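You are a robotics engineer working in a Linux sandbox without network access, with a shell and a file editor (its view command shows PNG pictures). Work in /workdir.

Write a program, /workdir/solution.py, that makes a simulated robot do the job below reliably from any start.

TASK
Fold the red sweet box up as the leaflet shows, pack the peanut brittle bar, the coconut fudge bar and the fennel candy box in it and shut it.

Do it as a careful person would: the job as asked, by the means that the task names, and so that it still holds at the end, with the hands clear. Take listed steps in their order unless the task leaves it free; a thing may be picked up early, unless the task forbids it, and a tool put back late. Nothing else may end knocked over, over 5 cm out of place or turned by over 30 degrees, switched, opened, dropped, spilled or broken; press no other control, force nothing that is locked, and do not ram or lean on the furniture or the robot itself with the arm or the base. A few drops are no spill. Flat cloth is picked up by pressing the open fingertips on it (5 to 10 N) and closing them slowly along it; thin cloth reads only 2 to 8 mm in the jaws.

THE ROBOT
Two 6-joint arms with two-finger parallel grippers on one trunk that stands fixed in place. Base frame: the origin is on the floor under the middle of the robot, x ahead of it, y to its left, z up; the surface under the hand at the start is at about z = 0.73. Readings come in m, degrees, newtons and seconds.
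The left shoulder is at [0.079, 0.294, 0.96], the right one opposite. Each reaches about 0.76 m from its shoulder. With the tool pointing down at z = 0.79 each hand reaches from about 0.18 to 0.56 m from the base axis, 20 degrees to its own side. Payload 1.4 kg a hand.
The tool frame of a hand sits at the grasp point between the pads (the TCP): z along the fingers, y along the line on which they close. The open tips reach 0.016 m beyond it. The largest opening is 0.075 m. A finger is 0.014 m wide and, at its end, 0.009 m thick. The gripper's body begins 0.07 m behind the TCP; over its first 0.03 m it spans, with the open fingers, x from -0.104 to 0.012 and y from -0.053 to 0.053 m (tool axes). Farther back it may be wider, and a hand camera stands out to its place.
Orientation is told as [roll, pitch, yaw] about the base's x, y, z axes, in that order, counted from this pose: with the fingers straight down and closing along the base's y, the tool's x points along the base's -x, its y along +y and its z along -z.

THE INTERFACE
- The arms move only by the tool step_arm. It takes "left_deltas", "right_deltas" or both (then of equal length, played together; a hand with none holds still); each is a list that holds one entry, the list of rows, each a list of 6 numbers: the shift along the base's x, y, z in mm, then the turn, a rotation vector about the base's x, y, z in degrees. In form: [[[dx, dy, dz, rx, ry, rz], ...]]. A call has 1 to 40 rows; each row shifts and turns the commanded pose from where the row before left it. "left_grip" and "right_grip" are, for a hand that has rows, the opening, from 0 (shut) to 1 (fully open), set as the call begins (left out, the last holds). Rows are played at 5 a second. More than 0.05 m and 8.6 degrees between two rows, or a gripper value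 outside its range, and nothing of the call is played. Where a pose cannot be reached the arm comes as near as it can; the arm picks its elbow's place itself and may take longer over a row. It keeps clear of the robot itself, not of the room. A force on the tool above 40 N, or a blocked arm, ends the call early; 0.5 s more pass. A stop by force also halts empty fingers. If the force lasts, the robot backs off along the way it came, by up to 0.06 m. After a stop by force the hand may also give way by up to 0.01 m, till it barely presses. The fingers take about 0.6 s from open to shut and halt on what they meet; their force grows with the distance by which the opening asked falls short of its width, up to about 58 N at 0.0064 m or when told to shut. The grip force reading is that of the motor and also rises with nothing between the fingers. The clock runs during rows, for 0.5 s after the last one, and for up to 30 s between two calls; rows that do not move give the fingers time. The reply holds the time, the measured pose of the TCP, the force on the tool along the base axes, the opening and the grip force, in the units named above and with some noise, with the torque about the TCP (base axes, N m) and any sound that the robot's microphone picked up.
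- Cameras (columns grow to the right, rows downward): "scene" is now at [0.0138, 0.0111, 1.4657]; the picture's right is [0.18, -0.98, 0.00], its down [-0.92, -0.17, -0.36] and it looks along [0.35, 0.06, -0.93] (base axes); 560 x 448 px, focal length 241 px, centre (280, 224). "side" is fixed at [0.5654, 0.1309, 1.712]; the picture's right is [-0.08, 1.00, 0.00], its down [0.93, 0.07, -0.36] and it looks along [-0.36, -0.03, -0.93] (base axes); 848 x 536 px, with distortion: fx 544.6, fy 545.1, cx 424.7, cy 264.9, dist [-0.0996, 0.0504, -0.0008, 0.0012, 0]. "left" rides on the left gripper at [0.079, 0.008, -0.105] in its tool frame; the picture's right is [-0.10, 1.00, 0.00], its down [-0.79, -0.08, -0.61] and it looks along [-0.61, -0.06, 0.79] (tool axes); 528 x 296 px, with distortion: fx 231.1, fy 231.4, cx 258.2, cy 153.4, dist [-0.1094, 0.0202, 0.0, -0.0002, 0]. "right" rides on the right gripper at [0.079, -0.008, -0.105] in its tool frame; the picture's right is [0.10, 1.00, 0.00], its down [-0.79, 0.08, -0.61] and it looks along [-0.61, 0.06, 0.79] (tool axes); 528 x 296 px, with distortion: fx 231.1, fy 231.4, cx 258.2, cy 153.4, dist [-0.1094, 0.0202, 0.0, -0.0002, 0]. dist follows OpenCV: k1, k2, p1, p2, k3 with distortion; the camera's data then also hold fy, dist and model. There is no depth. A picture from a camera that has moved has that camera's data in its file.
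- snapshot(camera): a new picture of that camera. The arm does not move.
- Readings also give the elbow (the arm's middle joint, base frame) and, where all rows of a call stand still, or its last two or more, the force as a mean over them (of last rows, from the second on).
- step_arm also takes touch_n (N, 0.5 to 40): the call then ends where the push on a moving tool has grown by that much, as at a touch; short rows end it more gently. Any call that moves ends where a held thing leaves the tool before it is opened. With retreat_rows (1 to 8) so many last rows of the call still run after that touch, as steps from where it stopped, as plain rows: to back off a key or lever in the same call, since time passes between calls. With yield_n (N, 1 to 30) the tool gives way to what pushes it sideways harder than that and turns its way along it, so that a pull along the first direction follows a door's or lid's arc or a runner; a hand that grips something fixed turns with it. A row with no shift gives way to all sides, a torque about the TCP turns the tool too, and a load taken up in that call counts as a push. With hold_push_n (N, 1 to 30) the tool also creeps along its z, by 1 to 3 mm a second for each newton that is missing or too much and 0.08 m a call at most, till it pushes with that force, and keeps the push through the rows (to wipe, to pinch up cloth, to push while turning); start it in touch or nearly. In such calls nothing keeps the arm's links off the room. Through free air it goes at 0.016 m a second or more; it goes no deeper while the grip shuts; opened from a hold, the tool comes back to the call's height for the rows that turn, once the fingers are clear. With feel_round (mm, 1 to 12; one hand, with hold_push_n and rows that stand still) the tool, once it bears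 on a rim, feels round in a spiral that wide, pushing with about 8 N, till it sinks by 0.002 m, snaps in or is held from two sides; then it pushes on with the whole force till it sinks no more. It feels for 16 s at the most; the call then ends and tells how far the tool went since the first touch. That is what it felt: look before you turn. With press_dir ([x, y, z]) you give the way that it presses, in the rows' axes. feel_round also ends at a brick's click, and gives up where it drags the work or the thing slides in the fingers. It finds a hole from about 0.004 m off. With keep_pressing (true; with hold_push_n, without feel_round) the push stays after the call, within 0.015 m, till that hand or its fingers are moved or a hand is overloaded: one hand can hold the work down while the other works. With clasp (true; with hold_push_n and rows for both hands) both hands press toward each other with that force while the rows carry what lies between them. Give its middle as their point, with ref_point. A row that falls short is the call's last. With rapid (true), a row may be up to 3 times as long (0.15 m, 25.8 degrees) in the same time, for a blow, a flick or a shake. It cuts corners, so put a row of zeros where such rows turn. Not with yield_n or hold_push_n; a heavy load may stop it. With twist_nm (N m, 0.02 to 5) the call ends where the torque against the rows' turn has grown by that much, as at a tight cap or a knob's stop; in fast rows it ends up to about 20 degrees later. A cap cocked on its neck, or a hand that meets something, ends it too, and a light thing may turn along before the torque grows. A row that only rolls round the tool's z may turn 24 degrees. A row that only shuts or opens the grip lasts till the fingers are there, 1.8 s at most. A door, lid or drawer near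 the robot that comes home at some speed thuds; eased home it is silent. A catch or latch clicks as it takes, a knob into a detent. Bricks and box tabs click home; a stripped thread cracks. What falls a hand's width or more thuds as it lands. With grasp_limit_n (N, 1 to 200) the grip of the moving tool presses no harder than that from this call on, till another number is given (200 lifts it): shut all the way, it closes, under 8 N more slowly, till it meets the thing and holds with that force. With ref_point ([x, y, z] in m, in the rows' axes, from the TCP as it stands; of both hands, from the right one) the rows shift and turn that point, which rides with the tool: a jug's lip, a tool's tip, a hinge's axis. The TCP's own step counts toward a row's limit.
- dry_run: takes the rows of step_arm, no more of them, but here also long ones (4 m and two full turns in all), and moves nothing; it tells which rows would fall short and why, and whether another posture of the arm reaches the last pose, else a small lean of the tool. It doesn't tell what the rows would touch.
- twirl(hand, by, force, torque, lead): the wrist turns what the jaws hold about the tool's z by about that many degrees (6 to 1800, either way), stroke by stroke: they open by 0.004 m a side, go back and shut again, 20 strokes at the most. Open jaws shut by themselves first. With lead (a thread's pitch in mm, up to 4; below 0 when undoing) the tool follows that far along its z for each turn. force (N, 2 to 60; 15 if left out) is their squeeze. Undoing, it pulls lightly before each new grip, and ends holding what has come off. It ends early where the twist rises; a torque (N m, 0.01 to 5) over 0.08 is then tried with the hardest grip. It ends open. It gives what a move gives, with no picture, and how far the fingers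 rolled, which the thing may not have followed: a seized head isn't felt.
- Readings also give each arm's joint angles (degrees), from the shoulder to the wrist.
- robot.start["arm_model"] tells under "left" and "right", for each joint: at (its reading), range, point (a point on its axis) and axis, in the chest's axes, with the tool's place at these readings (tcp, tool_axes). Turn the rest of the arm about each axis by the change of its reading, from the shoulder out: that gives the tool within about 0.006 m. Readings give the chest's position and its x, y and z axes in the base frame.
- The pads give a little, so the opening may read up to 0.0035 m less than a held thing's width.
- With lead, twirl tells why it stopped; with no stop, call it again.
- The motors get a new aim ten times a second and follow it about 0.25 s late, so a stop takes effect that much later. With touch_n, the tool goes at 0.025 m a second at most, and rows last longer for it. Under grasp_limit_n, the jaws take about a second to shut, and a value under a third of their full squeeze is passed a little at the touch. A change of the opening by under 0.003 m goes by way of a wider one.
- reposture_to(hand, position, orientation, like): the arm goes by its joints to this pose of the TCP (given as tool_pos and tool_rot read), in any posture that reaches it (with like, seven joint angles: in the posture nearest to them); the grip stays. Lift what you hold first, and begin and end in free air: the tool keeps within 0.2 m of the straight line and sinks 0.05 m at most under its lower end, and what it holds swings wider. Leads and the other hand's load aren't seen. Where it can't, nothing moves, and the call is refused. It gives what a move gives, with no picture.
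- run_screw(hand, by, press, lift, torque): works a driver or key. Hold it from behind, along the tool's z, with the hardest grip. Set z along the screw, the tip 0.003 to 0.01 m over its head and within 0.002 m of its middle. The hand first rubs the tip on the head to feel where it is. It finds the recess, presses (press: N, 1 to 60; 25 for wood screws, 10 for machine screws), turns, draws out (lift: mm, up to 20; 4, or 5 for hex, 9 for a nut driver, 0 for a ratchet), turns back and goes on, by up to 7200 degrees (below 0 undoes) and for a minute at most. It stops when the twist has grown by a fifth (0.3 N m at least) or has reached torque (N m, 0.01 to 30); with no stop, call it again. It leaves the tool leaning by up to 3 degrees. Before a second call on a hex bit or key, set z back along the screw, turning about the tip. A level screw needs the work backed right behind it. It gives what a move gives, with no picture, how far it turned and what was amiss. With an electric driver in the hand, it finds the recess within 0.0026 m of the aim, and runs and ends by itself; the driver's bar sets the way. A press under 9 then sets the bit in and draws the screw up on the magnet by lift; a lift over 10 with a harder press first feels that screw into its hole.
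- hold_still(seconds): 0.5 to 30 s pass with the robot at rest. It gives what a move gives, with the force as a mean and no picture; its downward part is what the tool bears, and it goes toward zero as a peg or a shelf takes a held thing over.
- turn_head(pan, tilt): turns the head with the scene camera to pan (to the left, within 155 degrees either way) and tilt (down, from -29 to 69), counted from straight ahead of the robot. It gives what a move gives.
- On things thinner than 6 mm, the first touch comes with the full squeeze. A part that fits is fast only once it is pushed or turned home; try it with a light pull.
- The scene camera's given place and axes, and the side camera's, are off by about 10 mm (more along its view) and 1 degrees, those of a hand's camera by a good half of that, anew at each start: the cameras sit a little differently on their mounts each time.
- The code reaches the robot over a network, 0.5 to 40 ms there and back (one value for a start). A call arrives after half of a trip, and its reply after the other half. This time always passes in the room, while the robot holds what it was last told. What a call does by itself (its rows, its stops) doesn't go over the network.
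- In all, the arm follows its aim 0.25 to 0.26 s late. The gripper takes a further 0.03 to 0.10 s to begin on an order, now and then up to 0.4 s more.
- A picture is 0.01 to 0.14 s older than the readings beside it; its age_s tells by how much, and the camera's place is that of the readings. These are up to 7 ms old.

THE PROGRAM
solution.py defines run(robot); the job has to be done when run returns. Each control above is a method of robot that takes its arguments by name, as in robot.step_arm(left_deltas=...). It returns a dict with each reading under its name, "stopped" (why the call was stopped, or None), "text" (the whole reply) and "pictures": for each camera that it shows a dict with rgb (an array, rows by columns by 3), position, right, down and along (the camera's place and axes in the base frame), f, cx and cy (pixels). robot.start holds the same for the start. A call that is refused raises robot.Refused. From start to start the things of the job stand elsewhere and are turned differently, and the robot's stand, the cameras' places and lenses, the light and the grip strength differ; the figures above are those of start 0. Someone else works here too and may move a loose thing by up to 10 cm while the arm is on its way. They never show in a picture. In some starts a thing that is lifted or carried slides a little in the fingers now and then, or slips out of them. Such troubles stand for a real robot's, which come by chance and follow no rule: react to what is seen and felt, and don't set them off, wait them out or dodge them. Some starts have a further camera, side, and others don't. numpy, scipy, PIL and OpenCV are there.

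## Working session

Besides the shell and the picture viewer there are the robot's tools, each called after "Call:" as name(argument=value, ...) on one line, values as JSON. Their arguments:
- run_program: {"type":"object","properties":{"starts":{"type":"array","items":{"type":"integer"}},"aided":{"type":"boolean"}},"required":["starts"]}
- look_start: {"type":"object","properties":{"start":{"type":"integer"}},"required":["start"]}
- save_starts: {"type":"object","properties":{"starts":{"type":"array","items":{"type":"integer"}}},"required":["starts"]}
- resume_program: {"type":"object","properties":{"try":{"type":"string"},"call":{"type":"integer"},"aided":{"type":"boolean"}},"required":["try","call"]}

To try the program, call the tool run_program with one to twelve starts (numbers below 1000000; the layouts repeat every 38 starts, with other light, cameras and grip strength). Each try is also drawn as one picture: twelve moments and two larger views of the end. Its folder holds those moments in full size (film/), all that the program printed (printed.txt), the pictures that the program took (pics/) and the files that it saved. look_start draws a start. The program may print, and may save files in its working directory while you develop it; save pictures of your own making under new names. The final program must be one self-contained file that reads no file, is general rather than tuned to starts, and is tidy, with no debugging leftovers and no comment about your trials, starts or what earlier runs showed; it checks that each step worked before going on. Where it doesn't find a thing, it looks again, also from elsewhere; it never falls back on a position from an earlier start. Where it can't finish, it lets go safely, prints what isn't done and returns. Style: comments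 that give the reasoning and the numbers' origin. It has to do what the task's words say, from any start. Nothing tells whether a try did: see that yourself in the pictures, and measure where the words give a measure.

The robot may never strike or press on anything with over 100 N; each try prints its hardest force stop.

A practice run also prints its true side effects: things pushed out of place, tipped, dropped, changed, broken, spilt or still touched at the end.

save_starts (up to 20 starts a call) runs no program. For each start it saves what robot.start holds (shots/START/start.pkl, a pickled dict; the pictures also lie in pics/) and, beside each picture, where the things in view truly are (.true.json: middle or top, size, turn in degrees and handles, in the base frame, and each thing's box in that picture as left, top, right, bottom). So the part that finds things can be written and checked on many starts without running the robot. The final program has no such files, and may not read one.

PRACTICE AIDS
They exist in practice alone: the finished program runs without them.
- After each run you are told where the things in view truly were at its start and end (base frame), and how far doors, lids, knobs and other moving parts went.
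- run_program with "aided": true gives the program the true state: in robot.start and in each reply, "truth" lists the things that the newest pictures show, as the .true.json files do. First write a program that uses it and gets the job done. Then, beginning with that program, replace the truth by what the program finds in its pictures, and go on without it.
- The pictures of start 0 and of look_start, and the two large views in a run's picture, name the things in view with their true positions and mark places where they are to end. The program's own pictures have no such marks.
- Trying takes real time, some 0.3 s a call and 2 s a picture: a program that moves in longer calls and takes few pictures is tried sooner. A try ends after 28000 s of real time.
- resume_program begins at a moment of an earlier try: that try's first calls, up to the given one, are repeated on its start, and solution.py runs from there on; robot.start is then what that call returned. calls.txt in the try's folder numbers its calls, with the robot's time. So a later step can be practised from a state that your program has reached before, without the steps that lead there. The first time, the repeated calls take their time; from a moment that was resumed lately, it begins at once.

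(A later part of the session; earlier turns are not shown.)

```bash
cd /workdir && cat src/40_hand.py
```

```text
# ---------------------------------------------------------------------------------------------------- the hands

TIP = np.array([0, 0, 16.])         # middle of the fingertips, in the tool frame
DOWN = frame(-Y, -X, -Z)            # in the box frame: fingers down, closing along x, the camera toward the front
FLIP = np.diag([1., -1, 1, 1])      # keeps a mirrored tool frame right-handed
OPEN = 75


def finger_points(spacing, length):
    """Points on the finger at +y when the jaws are shut: a blunt tip, and a gusset that grows toward the tool's -x."""
    zs, backs, thicknesses = np.transpose([(-55, -65, 19), (-40, -52, 19), (-26, -41, 13), (-13, -30, 9),
                                           (0, -19, 9), (8, -11, 9), (16, -5, 9)])
    return np.array([(x, y, z) for z in np.arange(16, -length, -spacing)
                     for back in [np.interp(z, zs, backs)] for x in np.linspace(back, 6, 2 + int((6 - back) / spacing / 2))
                     for y in (0, np.interp(z, zs, thicknesses))])


def block(low, high, spacing):
    """Points on the surface of a cuboid."""
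    axes = [np.linspace(a, b, 2 + int((b - a) / spacing)) for a, b in zip(low, high)]
    points = vector(*np.meshgrid(*axes)).reshape(-1, 3)
    return points[((points == low) | (points == high)).any(1)]


FINGER = finger_points(9, 70)
BODY = block((-104, -53, -100), (12, 53, -70), 22)
WRIST = block((-80, -36, -190), (-10, 36, -125), 40)
CAMERA = put(shift(vector(79, 0, -105)) @ ry(-37.6), block((-21, -21, -25), (21, 21, 0), 30))
BALLS = np.array([(-45, 0, -85, 58), (-45, 0, -125, 52), (-44, 0, -166, 52), (75, 0, -115, 28),
                  (0, 0, 5, 12), (-25, 0, -40, 35)], float)         # the hand in rough: centres and radii


def hand_parts(width):
    finger = FINGER + Y * width / 2
    return [finger, finger * (1, -1, 1), BODY, WRIST, CAMERA]


def tilted(lean, pitch, yaw=0):
    """Tool axes in the box frame: its body leans toward +x and pitches to the front; at yaw 90 the camera is at +x."""
    return ry(lean) @ rx(pitch) @ rz(yaw) @ DOWN


def at(place, turn, point=TIP):
    """The pose with these axes that has a point of the tool at the place."""
    return shift(np.asarray(place, float)) @ turn @ shift(-np.asarray(point, float))


def moved(pose, offset):
    return shift(np.asarray(offset, float)) @ pose


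def backed(pose, distance):
    return pose @ shift(-distance * Z)


def ramp(a, b, count):
    """Evenly spaced values after a, up to b."""
    return np.linspace(a, b, count + 1)[1:]


class Hand(Arm):
    """go and travel take world poses; move and approach take poses in the box frame, mirrored for the left hand."""

    def __init__(self, job, side):
        super().__init__(side, job.robot.start)
        self.job, self.mirror = job, np.diag([side, 1., 1, 1])
        self.flip = EYE if side == RIGHT else FLIP
        self.mount = inv(self.reported) @ camera_pose(job.robot.start['pictures'][self.name])
        self.load = np.zeros((0, 3))                # points of a sweet in the jaws
        self.holding = False                        # whether it holds the box for the other hand

    @property
    def other(self):
        return self.job.hands[-self.side]

    @property
    def angles(self):
        """The box's fold angles as this hand sees them: its own side is the right one."""
        swap = {on_side(name, a): on_side(name, a * self.side) for name in SIDE_PANELS for a in (RIGHT, LEFT)}
        return {name: self.job.angles[swap.get(name, name)] for name in NAMES}

    def expect(self, *outcomes):
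        self.job.expect(*[{on_side(name, self.side): angle for name, angle in outcome.items()} for outcome in outcomes])

    def world(self, poses, box=None):
        return (self.job.box if box is None else box) @ self.mirror @ poses @ self.flip

    def local(self, poses):
        return self.mirror @ inv(self.job.box) @ poses @ self.flip

    def here(self):
        return self.local(self.pose())

    def there(self):
        return self.local(self.aim)

    def go(self, *poses, grip=None, squeeze=200, force=None, point=TIP, step=30, turn=7, wait=0):
        """Move in straight lines through the poses, by at most step mm and turn degrees a row.

        force is what the given point of the tool presses with at the end; a plain number presses down.
        """
        way, last = [], self.aim
        for pose in np.concatenate([np.reshape(part, (-1, 4, 4)) for part in poses or [last]]):
            change = difference(pose, last)
            way += list(between(last, pose, ramp(0, 1, 1 + int(max(norm(change[:3]) / step, norm(change[3:]) / turn)))))
            last = pose
        if force is None:
            force, point = self.force, self.point
        force = -force * Z if np.isscalar(force) else force
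        way += [last] * (int(norm(force - self.force) / 4) - len(way))      # a quicker rise trips the force stop
        extras = {} if grip is None else {self.name + '_grip': min(grip / OPEN, 1), 'grasp_limit_n': squeeze}
        rows = np.vstack([self.rows(np.array(way), force, np.asarray(point, float)), np.zeros((wait, 6))])
        for first in range(0, len(rows), 40):
            reply = self.job.call('step_arm', **{self.name + '_deltas': [rows[first:first + 40].tolist()]}, **extras)
            if any('out of reach' in key for key in reply):
                self.reset()
                raise Trouble(f'the {self.name} hand fell short')
            if reply['stopped']:
                # Card that slides off a fingertip stops a call too. That is harmless, but both arms go slack.
                holder = self.other.aim, self.other.force, self.other.point
                self.reset()
                self.other.reset()
                if 'left the tool' not in reply['stopped']:
                    raise Trouble(reply['stopped'])
                if self.other.holding:
                    self.other.go(holder[0], force=holder[1], point=holder[2])
                nearest = norm(difference(np.array(way), self.aim) * (1, 1, 1, 3, 3, 3)).argmin()
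                return self.go(way[nearest:], grip=grip, squeeze=squeeze, force=force, point=point, step=step, wait=wait)
        return reply

    def move(self, *poses, force=None, point=TIP, **options):
        if force is not None and not np.isscalar(force):
            force = (self.job.box @ self.mirror)[:3, :3] @ force
        return self.go(*map(self.world, poses), force=force, point=put(self.flip, np.asarray(point, float)), **options)

    def insist(self, point, direction, most=8):
        """Push harder along a direction of the box frame until the point has got to its aim. Returns the push."""
        way = (self.job.box @ self.mirror)[:3, :3] @ direction
        point = put(self.flip, np.asarray(point, float))
        for _ in range(3):
            short = (put(self.aim, point) - put(self.pose(), point)) @ way
            softness = 1000 * DEG * SOFTNESS @ self.torques(self.joints, way, point) ** 2       # mm for each N
            force = self.force + way * short / softness
            if abs(short) < 2.5 or norm(force) > most:
                break
            self.go(force=force, point=point)
        return self.force @ way

    # ---- keeping clear

    def links(self, joints):
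        """Points along the arm's middle line, from the elbow to the wrist."""
        pose, _, points = self.forward(joints)
        nodes = np.stack([points[..., 2, :], points[..., 3, :], put(pose, BALLS[2, :3])], -2)
        return np.array([np.interp((0, .25, .5, .75, 1, 1.5, 2), range(3), row) for row in np.eye(3)]).T @ nodes

    def points(self, poses, width):
        return put(poses, np.vstack([*hand_parts(width), self.load]))

    def bulk(self):
        """The hand and the forearm where they are now, as convex sets of points."""
        links, cube = self.links(self.joints), block((-45,) * 3, (45,) * 3, 99)
        return ([put(self.pose(), part) for part in hand_parts(self.width)]
                + [np.vstack([a + cube, b + cube]) for a, b in zip(links, links[1:])])

    def elbow_room(self, poses):
        """Distance of the hand from the room's things and from where the robot refuses to go, as dry runs map it."""
        centres, radii = put(poses, BALLS[:, :3]), BALLS[:, 3]
        beyond = np.maximum((-1000, -420, 95) - centres, centres - (165, 420, 170))
        beam = norm(np.maximum(beyond, 0)) + np.minimum(beyond.max(-1), 0)
        shoulder = norm(centres - (*self.pivots[0, :2], 220)) - 60
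        mast = norm(centres[..., :2]) - 15
        return (np.min([beam, shoulder, mast, self.job.room.clearance(centres)], 0) - radii).min(-1)

    def ease(self, poses):
        """How comfortably the hand has each pose: degrees to a joint's limit, or half the mm to an obstacle."""
        return np.minimum(self.margin(self.inverse(poses)), self.elbow_room(poses) / 2)

    def clearances(self, joints, width):
        """Distances from the table, the card, the other hand, the room and the other arm, and what is wanted of each."""
        poses = self.true(joints)[0]
        points = self.points(poses, width)
        other = self.other
        hand = cKDTree(other.points(other.pose(), other.width)).query(points, distance_upper_bound=60)[0]
        # The robot itself stops an arm whose middle line comes within 160 mm of the other's.
        arm = cKDTree(other.links(other.joints)).query(self.links(joints))[0] - 160
        found = vector(points[..., 2].min(-1), self.job.card_distance(points).min(-1), np.minimum(hand.min(-1), 60),
                       self.elbow_room(poses), arm.min(-1))
        return found, np.array([45, 22, 30, 15, 12])

    def travel(self, pose, grip=None):
        """Go to a pose through free air, by the joints; where the direct way is not clear, round by sampled points."""
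        goal, miss = self.solve(pose)
        if miss > 10:
            raise Blocked(f'the {self.name} arm cannot reach')
        width, ends = self.width if grip is None else grip, np.array([self.planned, goal])
        at_ends, wanted = self.clearances(ends, width)
        best, options = (-np.inf, None), [ends]
        for attempt in range(12):
            for nodes in options:
                counts = 1 + (np.abs(np.diff(nodes, axis=0)).max(-1) / 4).astype(int)
                path = np.vstack([ramp(a, b, count) for a, b, count in zip(nodes, nodes[1:], counts)])
                tips = put(self.forward(np.vstack([ends[0], path]))[0], TIP)
                gone = np.cumsum(norm(np.diff(tips, axis=0)))[:, None]
                # Near its ends a way may be as tight as they are.
                needed = np.minimum(wanted, np.minimum(at_ends[0] + .25 * gone, at_ends[1] + .25 * (gone[-1] - gone)))
                score = min((self.clearances(path, width)[0] - needed).min(), -2) - len(path) / 50
                best = max(best, (score, path), key=lambda option: option[0])
            if best[0] > -4 - attempt / 2:
                if self.permitted(best[1]):
                    self.go(self.true(best[1])[0], grip=grip, force=0, step=50, turn=8.5)
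                    if np.abs(self.joints - self.commanded).max() > 4:
                        raise Trouble(f'the {self.name} arm did not arrive')
                    return
                best = -np.inf, None
            options = [np.vstack([ends[0], *self.detours(pose, 40 + 15 * attempt), goal]) for _ in range(10)]
        raise Blocked(f'the {self.name} hand finds no clear way')

    def permitted(self, path):
        """Whether the robot lets the arm pass through these joint angles."""
        commands = np.concatenate([[self.command], self.forward(path[::-1][::1 + len(path) // 40][::-1])[0]])
        rows = difference(commands[1:], commands[:-1])
        return 'fall short' not in self.job.call('dry_run', **{self.name + '_deltas': [rows.tolist()]})['text']

    def detours(self, pose, size):
        """One or two random sets of joint angles above the ends of a way."""
        rng, ends = self.job.rng, (self.aim, pose)
        if rng.random() < .4:
            ends = [self.true((self.planned + self.inverse(pose)) / 2)[0]]
        for end in ends:
            via = moved(backed(end, rng.uniform(0, size)), rng.normal(0, size / 3, 3) + Z * rng.uniform(0, size))
            yield np.clip(self.inverse(via), np.maximum(self.low + 3, (-180, -90, 25, -90, 0, -120)), self.high - 3)

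    def retreat(self):
        """Let go of whatever the fingers touch, and draw them back."""
        self.holding, self.load = False, np.zeros((0, 3))
        self.job.fresh &= not 5 < self.job.angles['back'] < 45      # the box may rock back
        self.go(force=0)
        self.go(grip=max(self.width + 10, 26), wait=3)
        for back, up in ((50, 15), (25, 40), (0, 50)):
            pose = moved(backed(self.aim, back), up * Z)
            if self.ease(pose) > min(self.ease(self.aim), 2):
                return self.go(pose, step=15)

    def approach(self, pose, grip=None):
        self.travel(self.world(pose), grip)

    def upright(self, places, tilt=0, yaw=0):
        """World poses with the fingertips at the places, the camera toward the shoulder and the fingers tilted outward."""
        away = places - self.pivots[0]
        return at(places, rz(atan2(away[..., 1], away[..., 0])) @ ry(180 - tilt) @ rz(yaw))

    def park(self):
        """Get out of the other hand's way."""
        poses = self.upright(vector(*np.meshgrid([290, 250, 330], -self.side * np.array([340, 300, 260]), 215)).reshape(-1, 3))
        found, wanted = self.clearances(self.inverse(poses), OPEN)
        pose = poses[np.minimum((found - wanted).min(1), 0).argmax()]
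        if norm(put(self.aim, TIP) - put(pose, TIP)) > 20:
            self.travel(pose)

    def clear_way(self):
        if not self.other.holding:
            self.other.park()

    # ---- looking

    def snap(self):
        view = View(self, self.job.call('snapshot', camera=self.name)['pictures'][self.name])
        self.blind = view.border | shadow(self.mount, *hand_parts(OPEN)[:3])
        return view

    def snap_from(self, pose):
        """A list with the view from there, or an empty one if the hand cannot get there."""
        try:
            self.travel(pose, OPEN)
        except Blocked:
            return []
        return [self.snap()]

    def lookouts(self, points, near, far):
        """Random poses with the camera aimed at the points, their joint angles, and the share of the points in view."""
        rng, count = self.job.rng, 4000
        turns = rz(rng.uniform(0, 360, count)) @ ry(180 - 60 * np.sqrt(rng.random(count))) @ rz(rng.uniform(0, 360, count))
        # The aim lies above the picture's middle, clear of the fingers.
        aims = self.mount @ rx(rng.uniform(0, 22, count)) @ shift(np.outer(rng.uniform(near, far, count), Z))
        poses = shift((points.min(0) + points.max(0)) / 2 - (turns @ aims)[:, :3, 3]) @ turns
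        poses = poses[self.ease(poses) > 8][:300]
        joints = self.inverse(poses)
        found, wanted = self.clearances(joints, OPEN)
        poses, joints = (values[(found > wanted + 5).all(1)] for values in (poses, joints))
        return poses, joints, 1 - look_up(self.blind, project(EYE, put(inv(poses @ self.mount), points))).mean(-1)
```

```bash
cd /workdir && cat src/60_job.py
```

```text
# ---------------------------------------------------------------------------------------------------- knowing the scene

BOX_SPREAD = np.array([8, 8, .7, .4, .4, 4])        # how far a step may shift and turn the box unawares
WANTED = np.r_[.7, .7, 9, 9, 9, .3, np.full(len(NAMES), 1.5)]       # how well a look should tell its place and folds


class Job:
    def __init__(self, robot):
        self.robot, self.rng = robot, np.random.default_rng(1)
        self.hands = {side: Hand(self, side) for side in (RIGHT, LEFT)}
        self.room, self.tints, self.sweets = Room(), {}, {}
        self.box, self.angles = None, dict.fromkeys(NAMES, 0.)
        self.outcomes = []                  # other angles that the steps since the last look may have left
        self.fresh = False                  # whether nothing has been touched since the last look
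        self.locked, self.packed = [], []   # sides whose tabs are in their slots; sweets that are in the box
        self.clicks, self.done = 0, []      # how many tabs have clicked; the steps taken on the side wall in hand

    def call(self, control, **arguments):
        try:
            reply = getattr(self.robot, control)(**arguments)
        except self.robot.Refused as refusal:
            raise Trouble(f'{control} was refused: {refusal}')
        if control not in ('snapshot', 'dry_run'):
            self.clicks += reply.get('heard', '').count('click')
            for hand in self.hands.values():
                hand.read(reply)
        return reply

    def wait(self, seconds):
        self.call('hold_still', seconds=seconds)

    def free_hands(self):
        return [hand for hand in self.hands.values() if not hand.holding]

    def let_go(self):
        for hand in self.hands.values():
            if hand.holding:
                hand.retreat()

    def recover(self):
        """Get both hands clear after a trouble. Near each other the arms cut rows short unsaid, so they start afresh."""
        self.fresh = False
        for hand in sorted(self.hands.values(), key=lambda hand: hand.holding):
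            for _ in range(2):
                try:
                    if hand.holding or hand.force.any() or (hand.clearances(hand.joints[None], hand.width)[0] < 20).any():
                        hand.retreat()
                    pose = hand.reported
                    self.call('reposture_to', hand=hand.name, position=((pose[:3, 3] + TABLE * Z) / 1000).tolist(),
                              orientation=Rotation.from_matrix((pose @ ry(180))[:3, :3]).as_euler('xyz', True).tolist())
                    hand.reset()
                    break
                except Trouble as trouble:
                    print('while backing off:', trouble)

    def card_distance(self, points):
        distance = np.full(points.shape[:-1], 60.)
        if self.box is not None:
            local, extent = put(inv(self.box), points), corners(self.angles)
            near = ((local > extent.min(0) - 40) & (local < extent.max(0) + 40)).all(-1)
            distance[near] = np.minimum(card_distance(local[near], self.angles), 60)
        return distance

    def survey(self):
        """Look over the table, calibrate both arms on the flat blank, and map the free table and the sweets."""
        self.box, views = None, []
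        for hand in self.hands.values():
            hand.go(grip=OPEN, wait=3)
            views.append(hand.snap())
        for hand in self.hands.values():
            for x, y, tilt in ((370, 220, 25), (290, 190, 0), (225, 300, -8), (250, 410, 12)):
                views += hand.snap_from(hand.upright(vector(x, -hand.side * y, 225), tilt))
            own = [view for view in views if view.side == hand.side]
            hand.mount = fit_mount(hand, own)
            for view in own:
                view.settle(hand)
        self.box = self.find_blank(views)
        sightings = [sighting for view in views for sighting in self.sight_blank(view)]
        for hand in self.hands.values():
            self.calibrate(sightings)
            hand.other.park()
            for pose in self.spread_lookouts(hand, [view.joints for view, *_ in sightings if view.side == hand.side]):
                for view in hand.snap_from(pose):
                    views.append(view)
                    sightings += self.sight_blank(view)
        self.calibrate(sightings, check=True)
        for view in views:
            view.settle(self.hands[view.side])
        ring = put(self.box, SHEET.points[np.abs(np.min(OUTSIDE, 0) - 20) < 1])
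        for side in self.hands:
            self.tints[side] = np.median(np.vstack([look_up(colours(view), project(view.camera, ring[view.sees(ring)]))
                                                    for view in views if view.side == side]), 0)
        for name in SWEETS:
            found = find_sweet(name, views, self.tints)
            self.sweets[name] = found[0][1] if found else None
            if not found or found[0][0] > 8:
                self.spot(name)
        self.room.survey(views, self.tints, [put(self.box, outline) for outline in OUTLINES]
                         + [put(pose, footprint(name)) for name, pose in self.sweets.items()])
        self.fresh = True

    @staticmethod
    def fit_blank(view, guesses):
        """The flat blank as an arm sees it before calibration, when it may be 40 mm and 6 degrees off."""
        fits = [Fit([view], guess, {}, (40, 40, 25, 5, 5, 8), slack=(0, 0), reaches=(22, 16, 10, 6, 4, 2.5, 2))
                for guess in guesses]
        return [fit for fit in fits if fit.share > .75 and fit.matched > 70]

    def find_blank(self, views):
        reds = on_floor(views, [view.card for view in views])
        for peak in peaks_of(reds, 80, 2):
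            around = peak + block((-150, -150, 0), (150, 150, 1), 30)
            for view in sorted(views, key=lambda view: -view.sees(around).sum())[:4]:
                fits = self.fit_blank(view, search_box([view], {}, peak, 130, 180))
                if fits:
                    return lying(*place_of(max(fits, key=lambda fit: fit.matched).box))
        raise Trouble('the flat blank is not to be seen')

    def sight_blank(self, view):
        """The blank's pose in the camera's frame and the weight that it deserves, if the view shows it well."""
        fits = (self.fit_blank(view, [self.box])
                or self.fit_blank(view, search_box([view], {}, place_of(self.box), 90, 16)[:1]))
        floor = np.diag(np.repeat([.6, .12], 3) ** 2)       # what the arm model leaves unexplained
        return [(view, inv(view.camera) @ fit.box, inv(np.linalg.cholesky(fit.covariance[:6, :6] + floor)))
                for fit in fits]

    def spread_lookouts(self, hand, visited):
        """Lookouts on the blank with the joints as far apart as can be, in the order of a short round."""
        poses, joints, shares = hand.lookouts(put(self.box, EDGE_POINTS[::6]), 270, 420)
        if len(poses) < 20:
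            raise Trouble(f'the {hand.name} hand cannot get a look at the blank')
        chosen = []
        for _ in range(8):
            novelty = norm(joints[:, None] - np.vstack([hand.joints, *visited, *joints[chosen]])).min(1)
            chosen.append((novelty * np.minimum(shares, .7) ** 4).argmax())
        last = hand.joints
        while chosen:
            nearest = chosen.pop(np.abs(joints[chosen] - last).max(1).argmin())
            last = joints[nearest]
            yield poses[nearest]

    def calibrate(self, sightings, check=False):
        """Find the errors of both arms, and the blank's place, that make all sightings of the blank agree."""
        groups = {side: [np.array(column) for column in zip(*[(view.joints, view.lag, seen, weight)
                                                              for view, seen, weight in sightings if view.side == side])]
                  for side in self.hands}

        def misses(state):
            for (side, hand), errors in zip(self.hands.items(), state[:36].reshape(2, 18)):
                if groups[side]:
                    joints, lags, seen, weights = groups[side]
                    blank = hand.true(joints, lags, ERROR_MEAN + ERROR_SPREAD * errors)[0] @ hand.mount @ seen
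                    yield dot(weights, difference(blank, lying(*state[36:]))[:, None])

        state = least_squares(lambda state: np.r_[np.vstack([*misses(state)]).ravel(), state[:36]],
                              np.r_[np.zeros(36), place_of(self.box)], loss='soft_l1', f_scale=2, max_nfev=20).x
        agreeing = [(norm(miss) < 6).sum() for miss in misses(state)]
        if check and (len(agreeing) < 2 or min(agreeing) < 6 or sum(agreeing) < .8 * len(sightings)):
            raise Trouble('the sightings of the blank disagree')
        self.box = lying(*state[36:])
        for hand, errors in zip(self.hands.values(), state[:36].reshape(2, 18)):
            hand.errors = ERROR_MEAN + ERROR_SPREAD * errors
            hand.aim = hand.true(hand.planned, -hand.lead)[0]

    # ---- following the box as it is folded

    def expect(self, *outcomes):
        """The angles that the coming step should leave; after them, those that it leaves when it goes wrong."""
        self.outcomes += [{name: self.angles[name] for name in outcomes[0]}, *outcomes[1:]]
        self.angles, self.fresh = self.angles | outcomes[0], False

    def in_doubt(self):
        return [name for name in NAMES if any(name in outcome for outcome in self.outcomes)]

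    def spreads(self):
        """How far each crease may be from where it is thought to be."""
        spreads = dict.fromkeys(NAMES, 5) | {'base': 3 if self.angles['base'] > 3 else .3} | dict.fromkeys(self.in_doubt(), 15)
        spreads |= {on_side(name, side): .5 for side in self.locked for name in SIDE_PANELS if name != 'wing'}
        return np.array(list(spreads.values()))

    def best_lookout(self, hand, known):
        """The lookout that tells most about what is least known, and what would then be known (an inverse covariance)."""
        poses, joints, shares = hand.lookouts(put(self.box, corners(self.angles)), 190, 340)
        effort = np.abs(joints - hand.joints).max(1) / 100
        panels, other, options = self.box @ frames(self.angles), hand.other.bulk(), []
        for i in np.argsort(effort / 4 - shares)[:30]:
            camera = poses[i] @ hand.mount
            points, across, numbers, on_red = visible_edges(camera, panels)
            effects = np.c_[twist_effects(points, across, self.box[:3, 3]), crease_effects(panels, points, across, numbers)]
            effects /= (1 + on_red + norm(points - camera[:3, 3]) / FOCAL)[:, None]
            effects = effects[~look_up(hand.blind | shadow(camera, *other), project(camera, points))]
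            then = known + effects.T @ effects
            options.append((np.log1p(np.diag(inv(then)) / WANTED ** 2).sum() + effort[i], i, then))
        if not options:
            raise Trouble(f'the {hand.name} hand cannot get a look at the box')
        _, i, known = min(options)
        return poses[i], known

    def look(self):
        """Measure the box's place and folds, from as many sides as it takes to be sure of them."""
        if self.fresh:
            return
        hand = min(self.free_hands(), key=lambda hand: norm(put(inv(self.box) @ hand.aim, TIP)))
        hand.clear_way()
        known, views, misfits = np.diag(1 / np.r_[BOX_SPREAD, self.spreads()] ** 2), [], 0
        for _ in range(10):
            if misfits % 2:                                 # an overview helps to find the box again
                views = views[-2:] + self.look_at(self.box[:3, 3] + self.rng.normal(0, 15 * misfits, 3) * (1, 1, 0), [hand], 180)
            else:
                pose, known = self.best_lookout(hand, known)
                views = views[-3:] + hand.snap_from(pose)
            if len(views) > bool(self.outcomes):
                fit = self.track(views)
                if fit.sound:
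                    self.adopt(fit)
                    doubted = [6 + NAMES.index(name) for name in self.in_doubt() if 'top' not in name and 'inner' not in name]
                    if len(views) > 2 or (fit.doubt < 2 * WANTED)[[0, 1, 5, *doubted]].all():
                        self.outcomes, self.fresh = [], True
                        return
                misfits += not fit.sound or misfits % 2
        raise Trouble('the box does not look as it should')

    def adopt(self, fit):
        self.move_box(lying(*place_of(fit.box)))
        self.angles = fit.angles | {'base': max(fit.angles['base'], 0)}

    def move_box(self, box):
        for name in self.packed:
            self.sweets[name] = box @ inv(self.box) @ self.sweets[name]
        self.box = box

    def track(self, views):
        """The best fit among the expected state, the likely mishaps, other places, and other angles of single creases."""
        for view in views:
            view.blind |= grown(shadow(view.camera, *[put(pose, solid(name)) for name, pose in self.sweets.items()]), 3)
        guesses = [self.angles] + [self.angles | outcome for outcome in self.outcomes]
        if 5 < self.angles['back'] < 95 and len(self.free_hands()) == 2 and not self.locked:
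            guesses += [self.angles | {'base': angle, 'back': angle} for angle in min(self.angles['back'], 75) + np.array([0, 7])]
        if self.angles['base'] > 3:
            guesses.append(self.angles | {'base': 0})

        spreads = self.spreads()

        def fit(box, angles):
            return Fit(views, box, angles, BOX_SPREAD, spreads + 5 * RIDES_ON[0] * (angles['base'] > 3))

        def merit(fit):
            return fit.score - 2 * sum(np.log1p(((fit.angles[name] - self.angles[name]) / spread) ** 2)
                                       for name, spread in zip(NAMES, spreads) if spread > 1)

        fits = [fit(self.box, guess) for guess in guesses]
        if not any(fit.sound and fit.share > .72 for fit in fits):
            for guess in guesses:
                fits += [fit(box, guess) for box in search_box(views, guess, place_of(self.box), 150, 40)[:2]]
                fits += [fit(self.box, guess | {'back': guess['back'] + more}) for more in (-14, -7, 7, 14) if guess['back'] > 8]
        best = max(fits, key=merit)
        for number, name in enumerate(NAMES):
            if spreads[number] > 1 and name != 'base' and 'top' not in name and best.support[name] < .65:
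                # The panels that ride on this crease may have been bent to make up for it, so they start afresh.
                start = best.angles | {other: best.guess[other] for other in np.array(NAMES)[RIDES_ON[:, number]]}
                step = 6 if name in ('back', 'lid') else 15
                angles = start[name] + step * np.arange(-3, 4) if spreads[number] < 15 else np.arange(-20, 125, step)
                if spreads[number] > 5 or best.doubt[6 + number] < 4 or name in ('back', 'lid'):
                    fits = [fit(lying(*place_of(best.box)), start | {name: angle}) for angle in angles]
                    best = max([best] + [fit for fit in fits if fit.support[name] > .6 and fit.matched > best.matched + 4],
                               key=merit)
        # What the pictures do not bear out stays as it was thought to be.
        best.angles |= {name: best.guess[name] for name in NAMES if best.support[name] < .4}
        return best

    # ---- finding the sweets

    def look_at(self, place, hands, size=70):
        """A picture of a place on the table, and of what lies within the size of it, from well above."""
        options = []
        for hand in hands:
            poses, joints, shares = hand.lookouts(place + block((-size, -size, 0), (size, size, 1), 50), 130 + size, 270 + size)
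            sights = unit((poses @ hand.mount)[:, :3, 3] - place)
            options += zip(shares + sights[:, 2] - np.abs(joints - hand.joints).max(1) / 400, [hand] * len(poses), poses)
        if not options:
            return []
        _, hand, pose = max(options, key=lambda option: option[0])
        hand.clear_way()
        return hand.snap_from(pose)

    def stack_height(self):
        return max([CARD] + [self.sweets[name][2, 3] + SWEETS[name][0][2] for name in self.packed])

    def spot(self, name):
        """Find a sweet: where it was last seen, else in the box, else all over the table. Any find is looked at closely."""
        places = [self.box[:3, 3], *vector([350, 480, 330, 500, 330, 350, 480], [280, 130, 80, -80, 450, -280, 330], 0)]
        if self.sweets[name] is not None:
            places.insert(0, self.sweets[name][:3, 3])
        for _ in range(12):
            if places:
                place = places.pop(0)
                views = self.look_at(place, self.free_hands())
                found = [option for option in find_sweet(name, views, self.tints, self.stack_height())
                         if (np.abs(put(inv(self.box), option[1][:3, 3])[:2]) < (90, 59)).all()]
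                found = found or find_sweet(name, views, self.tints)
                if found and found[0][0] < 6.5 and norm(found[0][1][:3, 3] - place) < 110:
                    self.sweets[name] = found[0][1]
                    return
                places[:0] = [pose[:3, 3] for _, pose in found[:1]]
        raise Trouble(f'the {name} is not to be seen')
```

```bash
cd /workdir && cat src/70_place.py src/75_sweets.py
```

```text
# ---------------------------------------------------------------------------------------------------- moving the box

def pinch(name, angles, spot, turn, point=TIP):
    """The pose that pinches a panel; the spot and the tool's axes are given as on the flat blank."""
    return panel(name, angles) @ at((*spot, CARD / 2), turn, point)


def bend(hand, pose_at, start, end, force, point=TIP):
    """Follow pose_at from one set of angles to another."""
    count = 1 + int(np.abs(np.subtract(end, start)).max() / 5)
    hand.move(*[pose_at(*np.atleast_1d(angles)) for angles in ramp(start, end, count)], force=force, point=point,
              turn=6, step=12)


def shut_jaws(hand):
    hand.move(grip=0, wait=3)
    if not .8 < hand.width < 6:
        raise Trouble('the jaws missed the card')


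def front_grip(front=90, base=0):
    """The grip that holds and carries the box: on its front wall, leaning away from the other hand."""
    return pinch('front', {'base': base, 'front': front}, (50, -103), rx(90) @ tilted(45, 0, 90))


PLACES = vector(*np.mgrid[270:560:15, -280:281:20, -204:25:6]).reshape(-1, 3)
AMPLE = 12                  # degrees of ease beyond which one place for the box is as good as another


def rate(job, places, needs, angles=None):
    """How well each place of the box (x, y, yaw) suits the poses that the hands need, as their least ease."""
    boxes, extent = lying(*places.T), corners(angles or job.angles)
    ease = np.minimum(FLOOR.read(job.room.table, put(boxes, OUTLINES[0])).min(-1), 2 * AMPLE) / 2
    ease = np.minimum(ease, job.room.clearance(put(boxes, extent)).min(-1) / 3)
    halfway = lying(*way_to(job, places, 2)[0].T)
    ease = np.minimum(ease, job.room.clearance(put(halfway, extent[::2])).min(-1))
    for hand, poses in needs.items():
        for pose in poses:
            left = ease > -8
            world = hand.world(pose, boxes[left])
            ease[left] = np.minimum(ease[left], hand.ease(world))
            if put(pose, TIP)[2] < 5:                       # these fingertips have to stand on the table
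                ease[left] = np.minimum(ease[left], FLOOR.read(job.room.table, put(world, TIP)) / 3)
    if len(needs) == 1 and job.angles['front'] > 60:        # some hand has to be able to fetch the box from there
        left = ease > -8
        ease[left] = np.minimum(ease[left], np.max([hand.ease(hand.world(front_grip(), boxes[left]))
                                                    for hand in job.hands.values()], 0))
    if len(needs) == 2:
        left = ease > -8
        one, other = ([hand.links(hand.inverse(hand.world(pose, boxes[left])))[:, ::2] for pose in poses]
                      for hand, poses in needs.items())
        gap = np.min([norm(a[:, :, None] - b[:, None]).min((1, 2)) for a in one for b in other], 0)
        ease[left] = np.minimum(ease[left], (gap - 160) / 2)
    return ease


def effort(job, places):
    return norm(places[..., :2] - job.box[:2, 3]) / 100 + np.abs(wrap(places[..., 2] - place_of(job.box)[2])) / 30


def best_place(job, choices, angles=None):
    """Among places and choices of needs, the pair that suits best. The box is not moved for a small gain."""
    places = np.vstack([place_of(job.box), PLACES])
    scores = np.array([rate(job, places, needs, angles) for needs in choices]) - effort(job, places)
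    scores[:, 0] += AMPLE * (scores[:, 0] > 5)
    choice, i = np.unravel_index(scores.argmax(), scores.shape)
    return places[i], choices[choice]


def way_to(job, place, count=12):
    change = place - place_of(job.box)
    change[..., 2] = wrap(change[..., 2])
    return place_of(job.box) + np.multiply.outer(ramp(0, 1, count), change)


def carry(hand, place, force):
    """Slide the box over the table by the panel in the jaws."""
    job, grip = hand.job, inv(hand.job.box) @ hand.aim
    hand.go(lying(*way_to(job, place, 2 + int(4 * effort(job, place))).T) @ grip, force=force, step=18, turn=5)
    # Friction leaves the soft arm a little short; it must not go on pulling.
    job.move_box(lying(*place_of(hand.pose() @ inv(grip))))
    job.fresh = False
    hand.go(job.box @ grip)


def hold(hand):
    job = hand.job
    if hand.holding:
        return
    job.let_go()
    job.look()
    hand.clear_way()
    start = job.angles['front'], job.angles['base']
    pose = front_grip(*start)
    hand.approach(moved(backed(pose, 50), 25 * Z), 34)
    job.fresh, hand.holding = False, True
    hand.move(backed(pose, 30), pose, step=15)
    shut_jaws(hand)
    bend(hand, front_grip, start, (90, 0), 2)
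    job.angles |= {'front': 90, 'base': 0}


def bring(job, place):
    """Carry the box to a place by its front wall, changing hands where one cannot go on."""
    for _ in range(3):
        if effort(job, place) < .2:
            return
        way = np.vstack([place_of(job.box), way_to(job, place)])
        eases = {hand: hand.ease(hand.world(front_grip(), lying(*way.T))) for hand in job.hands.values()}
        least = min(np.max([*eases.values()], 0).min() - .5, 2)
        counts = {hand: np.cumprod(ease > max(least, -3)).sum() for hand, ease in eases.items()}
        hand = max(counts, key=lambda hand: (counts[hand], hand.holding, eases[hand].min()))
        if counts[hand] < 2:
            raise Trouble('neither hand can carry the box')
        hold(hand)
        carry(hand, way[counts[hand] - 1], 2)


def arrange(job, poses, sides=(RIGHT, LEFT), held=False):
    """Put the box where one hand can take these poses, with the other holding it if need be. Returns that hand."""
    hands = [job.hands[side] for side in sides]
    place, needs = best_place(job, [{hand: poses} | ({hand.other: [front_grip()]} if held else {}) for hand in hands])
    hand = next(iter(needs))
    make_way(job, lying(*way_to(job, place).T), needs)
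    bring(job, place)
    if held:
        hold(hand.other)
        hand.other.move(force=8)
    else:
        job.let_go()
    job.look()
    hand.clear_way()
    return hand


# ---- The flat blank offers nothing to grip, so a fingertip on the table shoves its edge.

GYRATION = 150              # friction resists the blank's turning as if it all acted this far from its middle


def list_shoves():
    """For pushes square to the blank's straight edges: the fingertip's spot, its direction, and the blank's motions."""
    outside = np.min(OUTSIDE, 0)
    points, normals = (values[EDGE_IS_CUT][::3] for values in (EDGE_POINTS * (1, 1, 0), EDGE_NORMALS))
    tangents = np.cross(normals, Z)
    good = np.all([SHEET.read(outside, points + 17 * normals) > 14]
                  + [np.abs(SHEET.read(outside, points + along * tangents)) < 2 for along in (-12, 12)], 0)
    for point, normal in zip(points[good], normals[good]):
        for direction in put(rz([-12, 0, 12]), -normal):
            turning = np.cross(point - MIDDLE, direction)[2] / GYRATION ** 2 + 1e-6
            pivot = twist(Z, MIDDLE + np.cross(Z, direction) / turning)
            lever = norm(put(pivot, point))
            for length in (20, 45, 75, 110, 150):           # of the fingertip's way
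                yield point + 8 * normal, direction, screw(pivot, np.linspace(0, length, 8) * np.sign(turning) / lever / DEG)


def shove_poses(hand, places, directions):
    """Poses for a fingertip at the places, and their ease. Tilted into its push, a fingertip rides over the card."""
    away = (places - hand.pivots[0]) * (1, 1, 0)
    tilt = np.clip((norm(away).max(-1) - 420) / 4.5, 0, np.where(dot(unit(away[:, 0]), directions) < .2, 30, 6))
    poses = np.array([hand.upright(places + Z * 5 * sin(tilt)[:, None, None], tilt[:, None], yaw) for yaw in (0, 70, -70)])
    ease = np.minimum(hand.ease(poses[:, :, ::4]), FLOOR.read(hand.job.room.table, places[:, ::4]) / 3).min(-1)
    best = np.minimum(ease, 8).argmax(0), np.arange(len(places))
    return poses[best], ease[best]


def shove(job, goals):
    """One push toward the nearest of the goal places, chosen by looking two pushes ahead."""
    def coordinates(boxes):
        return np.concatenate([put(boxes, MIDDLE)[..., :2], GYRATION * boxes[..., :2, 0]], -1)

    tree = cKDTree(coordinates(lying(*goals.T)))
    spots, directions, motions = map(np.array, zip(*list_shoves()))
    boxes = job.box @ motions
    ways = dot(boxes[..., :3, :3], spots[:, None, None]) + boxes[..., :3, 3]
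    directions = directions @ job.box[:3, :3].T
    ways = np.concatenate([ways[:, :1] - 9 * directions[:, None], ways], 1)
    plans = {hand: shove_poses(hand, ways, directions) for hand in job.hands.values()}
    ease = np.max([ease for _, ease in plans.values()], 0)
    room = job.room.clearance(put(boxes[:, ::7], corners({}))).min(-1)
    table = FLOOR.read(job.room.table, put(boxes[:, ::7], MIDDLE))
    allowed = np.flatnonzero((ease > 4) & (room[:, 1] >= np.minimum(room[:, 0], 30))
                             & (table[:, 1] >= np.minimum(table[:, 0], 70)))
    if not len(allowed):
        raise Trouble('the blank cannot be shoved')
    left = tree.query(coordinates(boxes[allowed, -1]))[0]
    costs = {}
    for i, distance in sorted(zip(allowed, left), key=lambda option: option[1])[:120]:
        next_spots = put(boxes[i, -1], spots)
        near = np.min([norm(next_spots - hand.pivots[0] * (1, 1, 0)) for hand in plans], 0) < 460
        near &= (next_spots[:, 0] > 250) & (FLOOR.read(job.room.table, next_spots) > 20)
        then = tree.query(coordinates(boxes[i, -1] @ motions[near, -1]))[0].min(initial=np.inf)
        costs[i] = min(distance, then + 15) + .3 * distance + .03 * norm(ways[i, -1] - ways[i, 0])
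    i = min(costs, key=costs.get)
    hand = max(plans, key=lambda hand: plans[hand][1][i])
    poses = plans[hand][0][i]
    if make_way(job, boxes[i], {}, ways[i]):
        return
    hand.clear_way()
    hand.travel(moved(poses[0], 30 * Z), 0)
    job.fresh = False
    hand.go(moved(poses[0], 2 * Z), step=10)
    hand.go(poses[0], force=1)              # pressed any harder, the fingertip sticks to the table
    hand.go(poses[1:], step=12)
    job.move_box(boxes[i, -1])
    hand.go(moved(poses[-1], 35 * Z - 5 * directions[i]), force=0, step=12)


def lay_out(job, poses):
    """The hand that can take these poses at the flat blank; if neither can, None, after a shove toward a better place."""
    choices = [{hand: poses} for hand in job.hands.values()]
    places = np.vstack([place_of(job.box), PLACES])
    scores = np.array([rate(job, places, needs) for needs in choices])
    if scores[:, 0].max() < min(scores.max() - 4, 5):
        return shove(job, places[scores.max(0) > min(scores.max() - 1.5, 10)])
    needs = choices[scores[:, 0].argmax()]
    if not make_way(job, job.box[None], needs):
        hand = next(iter(needs))
        hand.clear_way()
        return hand
# ---------------------------------------------------------------------------------------------------- the sweets

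def list_grasps():
    """Grasps across a sweet's width in its own frame, and what each costs: upright and square is best."""
    lean, roll, yaw, flip = (values.ravel() for values in np.meshgrid(np.arange(-50, 51, 5), [0, -7, 7, -14, 14],
                                                                      [0, -12, 12, -24, 24], [90, -90]))
    poses = at((0, 0, 0), rz(yaw) @ rx(roll) @ ry(lean) @ rz(flip) @ DOWN)
    lift = 2.5 - put(poses, np.vstack(hand_parts(45)))[..., 2].min(-1)
    return moved(poses, np.outer(lift, Z))[lift < 13], (np.abs(lean) + 3 * np.abs(roll) + 2 * np.abs(yaw))[lift < 13]


GRASPS, GRASP_COSTS = list_grasps()


def opening(name):
    return SWEETS[name][0][1] + 22


def choose_grasp(job, name, hands, goal=None):
    """The cheapest grasp that a hand reaches, if given also with the sweet at the goal: (cost, hand, grasp), or None."""
    options, pose = [], job.sweets[name]
    fingers = put(pose @ GRASPS, np.vstack(hand_parts(opening(name))[:2])[::3])
    gaps = [sweet_distance(other, place, fingers).min(-1) for other, place in job.sweets.items()
            if other != name and place[2, 3] > pose[2, 3] - 8]
    gaps.append(job.card_distance(put(pose @ GRASPS, np.vstack(hand_parts(opening(name)))[::4])).min(-1) + 3 * (pose[2, 3] > 0))
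    costs = GRASP_COSTS + 8 * np.maximum(4 - np.min(gaps, 0), 0)
    for hand in hands:
        ease = np.min([hand.ease(moved(end @ GRASPS, up * Z)) for end in (pose, pose if goal is None else goal)
                       for up in (0, 50)], 0)
        cost = np.where(ease > 2, costs + 3 * np.maximum(AMPLE - ease, 0), np.inf)
        options.append((cost.min(), hand, GRASPS[cost.argmin()]))
    best = min(options, key=lambda option: option[0])
    return best if np.isfinite(best[0]) else None


def held(hand, name):
    return 10 < hand.width < opening(name) - 6


def transfer(hand, name, grasp, goal, height):
    """Pick a sweet up and lay it down at the goal, coming from that height."""
    job = hand.job
    hand.clear_way()
    hand.travel(moved(job.sweets[name] @ grasp, 70 * Z), OPEN)
    # Loose things get moved about, so the last look comes just before the hand goes down.
    found = find_sweet(name, [hand.snap()], job.tints)
    if found and norm(found[0][1][:3, 3] - job.sweets[name][:3, 3]) > 12:
        raise Trouble(f'the {name} has moved')
    pose = job.sweets[name] @ grasp
    hand.go(moved(pose, 25 * Z), grip=opening(name))
    hand.go(pose, step=10)
    hand.go(grip=0, squeeze=18, wait=6)
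    hand.go(moved(pose, 45 * Z), step=15)
    if not held(hand, name):
        raise Trouble(f'the jaws missed the {name}')
    hand.load = put(inv(grasp), solid(name))
    try:
        hand.travel(moved(goal @ grasp, height * Z))
        if held(hand, name):
            hand.go(moved(goal @ grasp, 15 * Z), step=20)
            hand.go(goal @ grasp, step=8)
    except Trouble:
        if held(hand, name):                # it is laid back, not dropped
            hand.travel(moved(pose, 45 * Z))
            hand.go(pose, step=10)
        raise
    if not held(hand, name):
        raise Trouble(f'the {name} slipped out')
    job.sweets[name], hand.load = goal, np.zeros((0, 3))
    hand.go(grip=opening(name) - 4, wait=3)
    hand.go(moved(hand.aim, (height + 20) * Z), step=20)


def set_aside(job, name, avoid):
    """Lay a sweet away from the points to avoid, where the box will not come and where it is easy to pick up again."""
    job.let_go()
    job.spot(name)
    choice = choose_grasp(job, name, job.hands.values())
    if choice is None:
        raise Trouble(f'the {name} is out of reach')
    _, hand, grasp = choice
    goals = lying(*np.mgrid[180:520:20, -520:521:20, 0:360:30].reshape(3, -1))
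    places = goals[:, :3, 3]
    busy = [put(job.box, MIDDLE), vector(420, 120 * hand.side, 0)]      # the box is worked on toward the other side
    scores = [np.min([norm(places - centre) for centre in busy], 0) / 4 - 85,
              FLOOR.read(np.minimum(job.room.table, job.room.free), places) - 85,
              4 * hand.ease(goals @ grasp) - 40, 400 - norm(places - hand.pivots[0] * (1, 1, 0)),
              2 * job.card_distance(places) - 120, 2 * cKDTree(avoid).query(places)[0] - 170]
    scores += [norm(places - pose[:3, 3]) - 120 for other, pose in job.sweets.items() if other != name]
    best = (np.minimum(scores, 0).sum(0) - norm(places - job.sweets[name][:3, 3]) / 100).argmax()
    transfer(hand, name, grasp, goals[best], 50)


def make_way(job, boxes, needs, spots=np.zeros((0, 3))):
    """Set aside the sweets that the box would meet on its way, or the hands at its end. Tells whether there were any."""
    poses = frames(job.angles)[EDGE_PANELS]
    points = [spots, put(boxes, dot(poses[:, :3, :3], EDGE_POINTS[:, None]) + poses[:, :3, 3])]
    points += [hand.points(hand.world(np.array(poses), boxes[-1]), OPEN) for hand, poses in needs.items()]
    points = np.vstack([part.reshape(-1, 3) for part in points])
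    in_the_way = [name for name, pose in job.sweets.items()
                  if name not in job.packed and sweet_distance(name, pose, points).min() < 28]
    for name in in_the_way:
        set_aside(job, name, points)
        job.fresh = False
    return bool(in_the_way)


def stowed(job, name):
    """Whether a sweet lies in the box, clear of the strips along the walls where the wings and the flap come down."""
    return (np.abs(put(inv(job.box) @ job.sweets[name], footprint(name))[:, :2] - (0, 6)) < (76, 53)).all()


def pack(job, name):
    """Stack a sweet in the middle of the box."""
    goal = shift(vector(0, -4, job.stack_height() + 1))
    upright = [moved(goal @ GRASPS[GRASP_COSTS.argmin()], up * Z) for up in (0, 90)]
    side = LEFT if job.sweets[name][1, 3] > -100 else RIGHT
    hand = arrange(job, upright, [side])
    job.spot(name)
    if not stowed(job, name):
        choices = [(choose_grasp(job, name, [hand], job.box @ goal @ rz(turn)), turn) for turn in (0, 180)]
        # Leaning by more than 20 degrees, the hand would not fit between the walls.
        choices = [(*choice, turn) for choice, turn in choices if choice and choice[2][2, 2] < -cos(21)]
        if not choices:
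            return set_aside(job, name, job.box[None, :3, 3])
        _, _, grasp, turn = min(choices, key=lambda choice: choice[0])
        job.fresh = False
        transfer(hand, name, grasp, job.box @ goal @ rz(turn), 85)
        job.spot(name)
    if stowed(job, name):
        job.packed.append(name)
```

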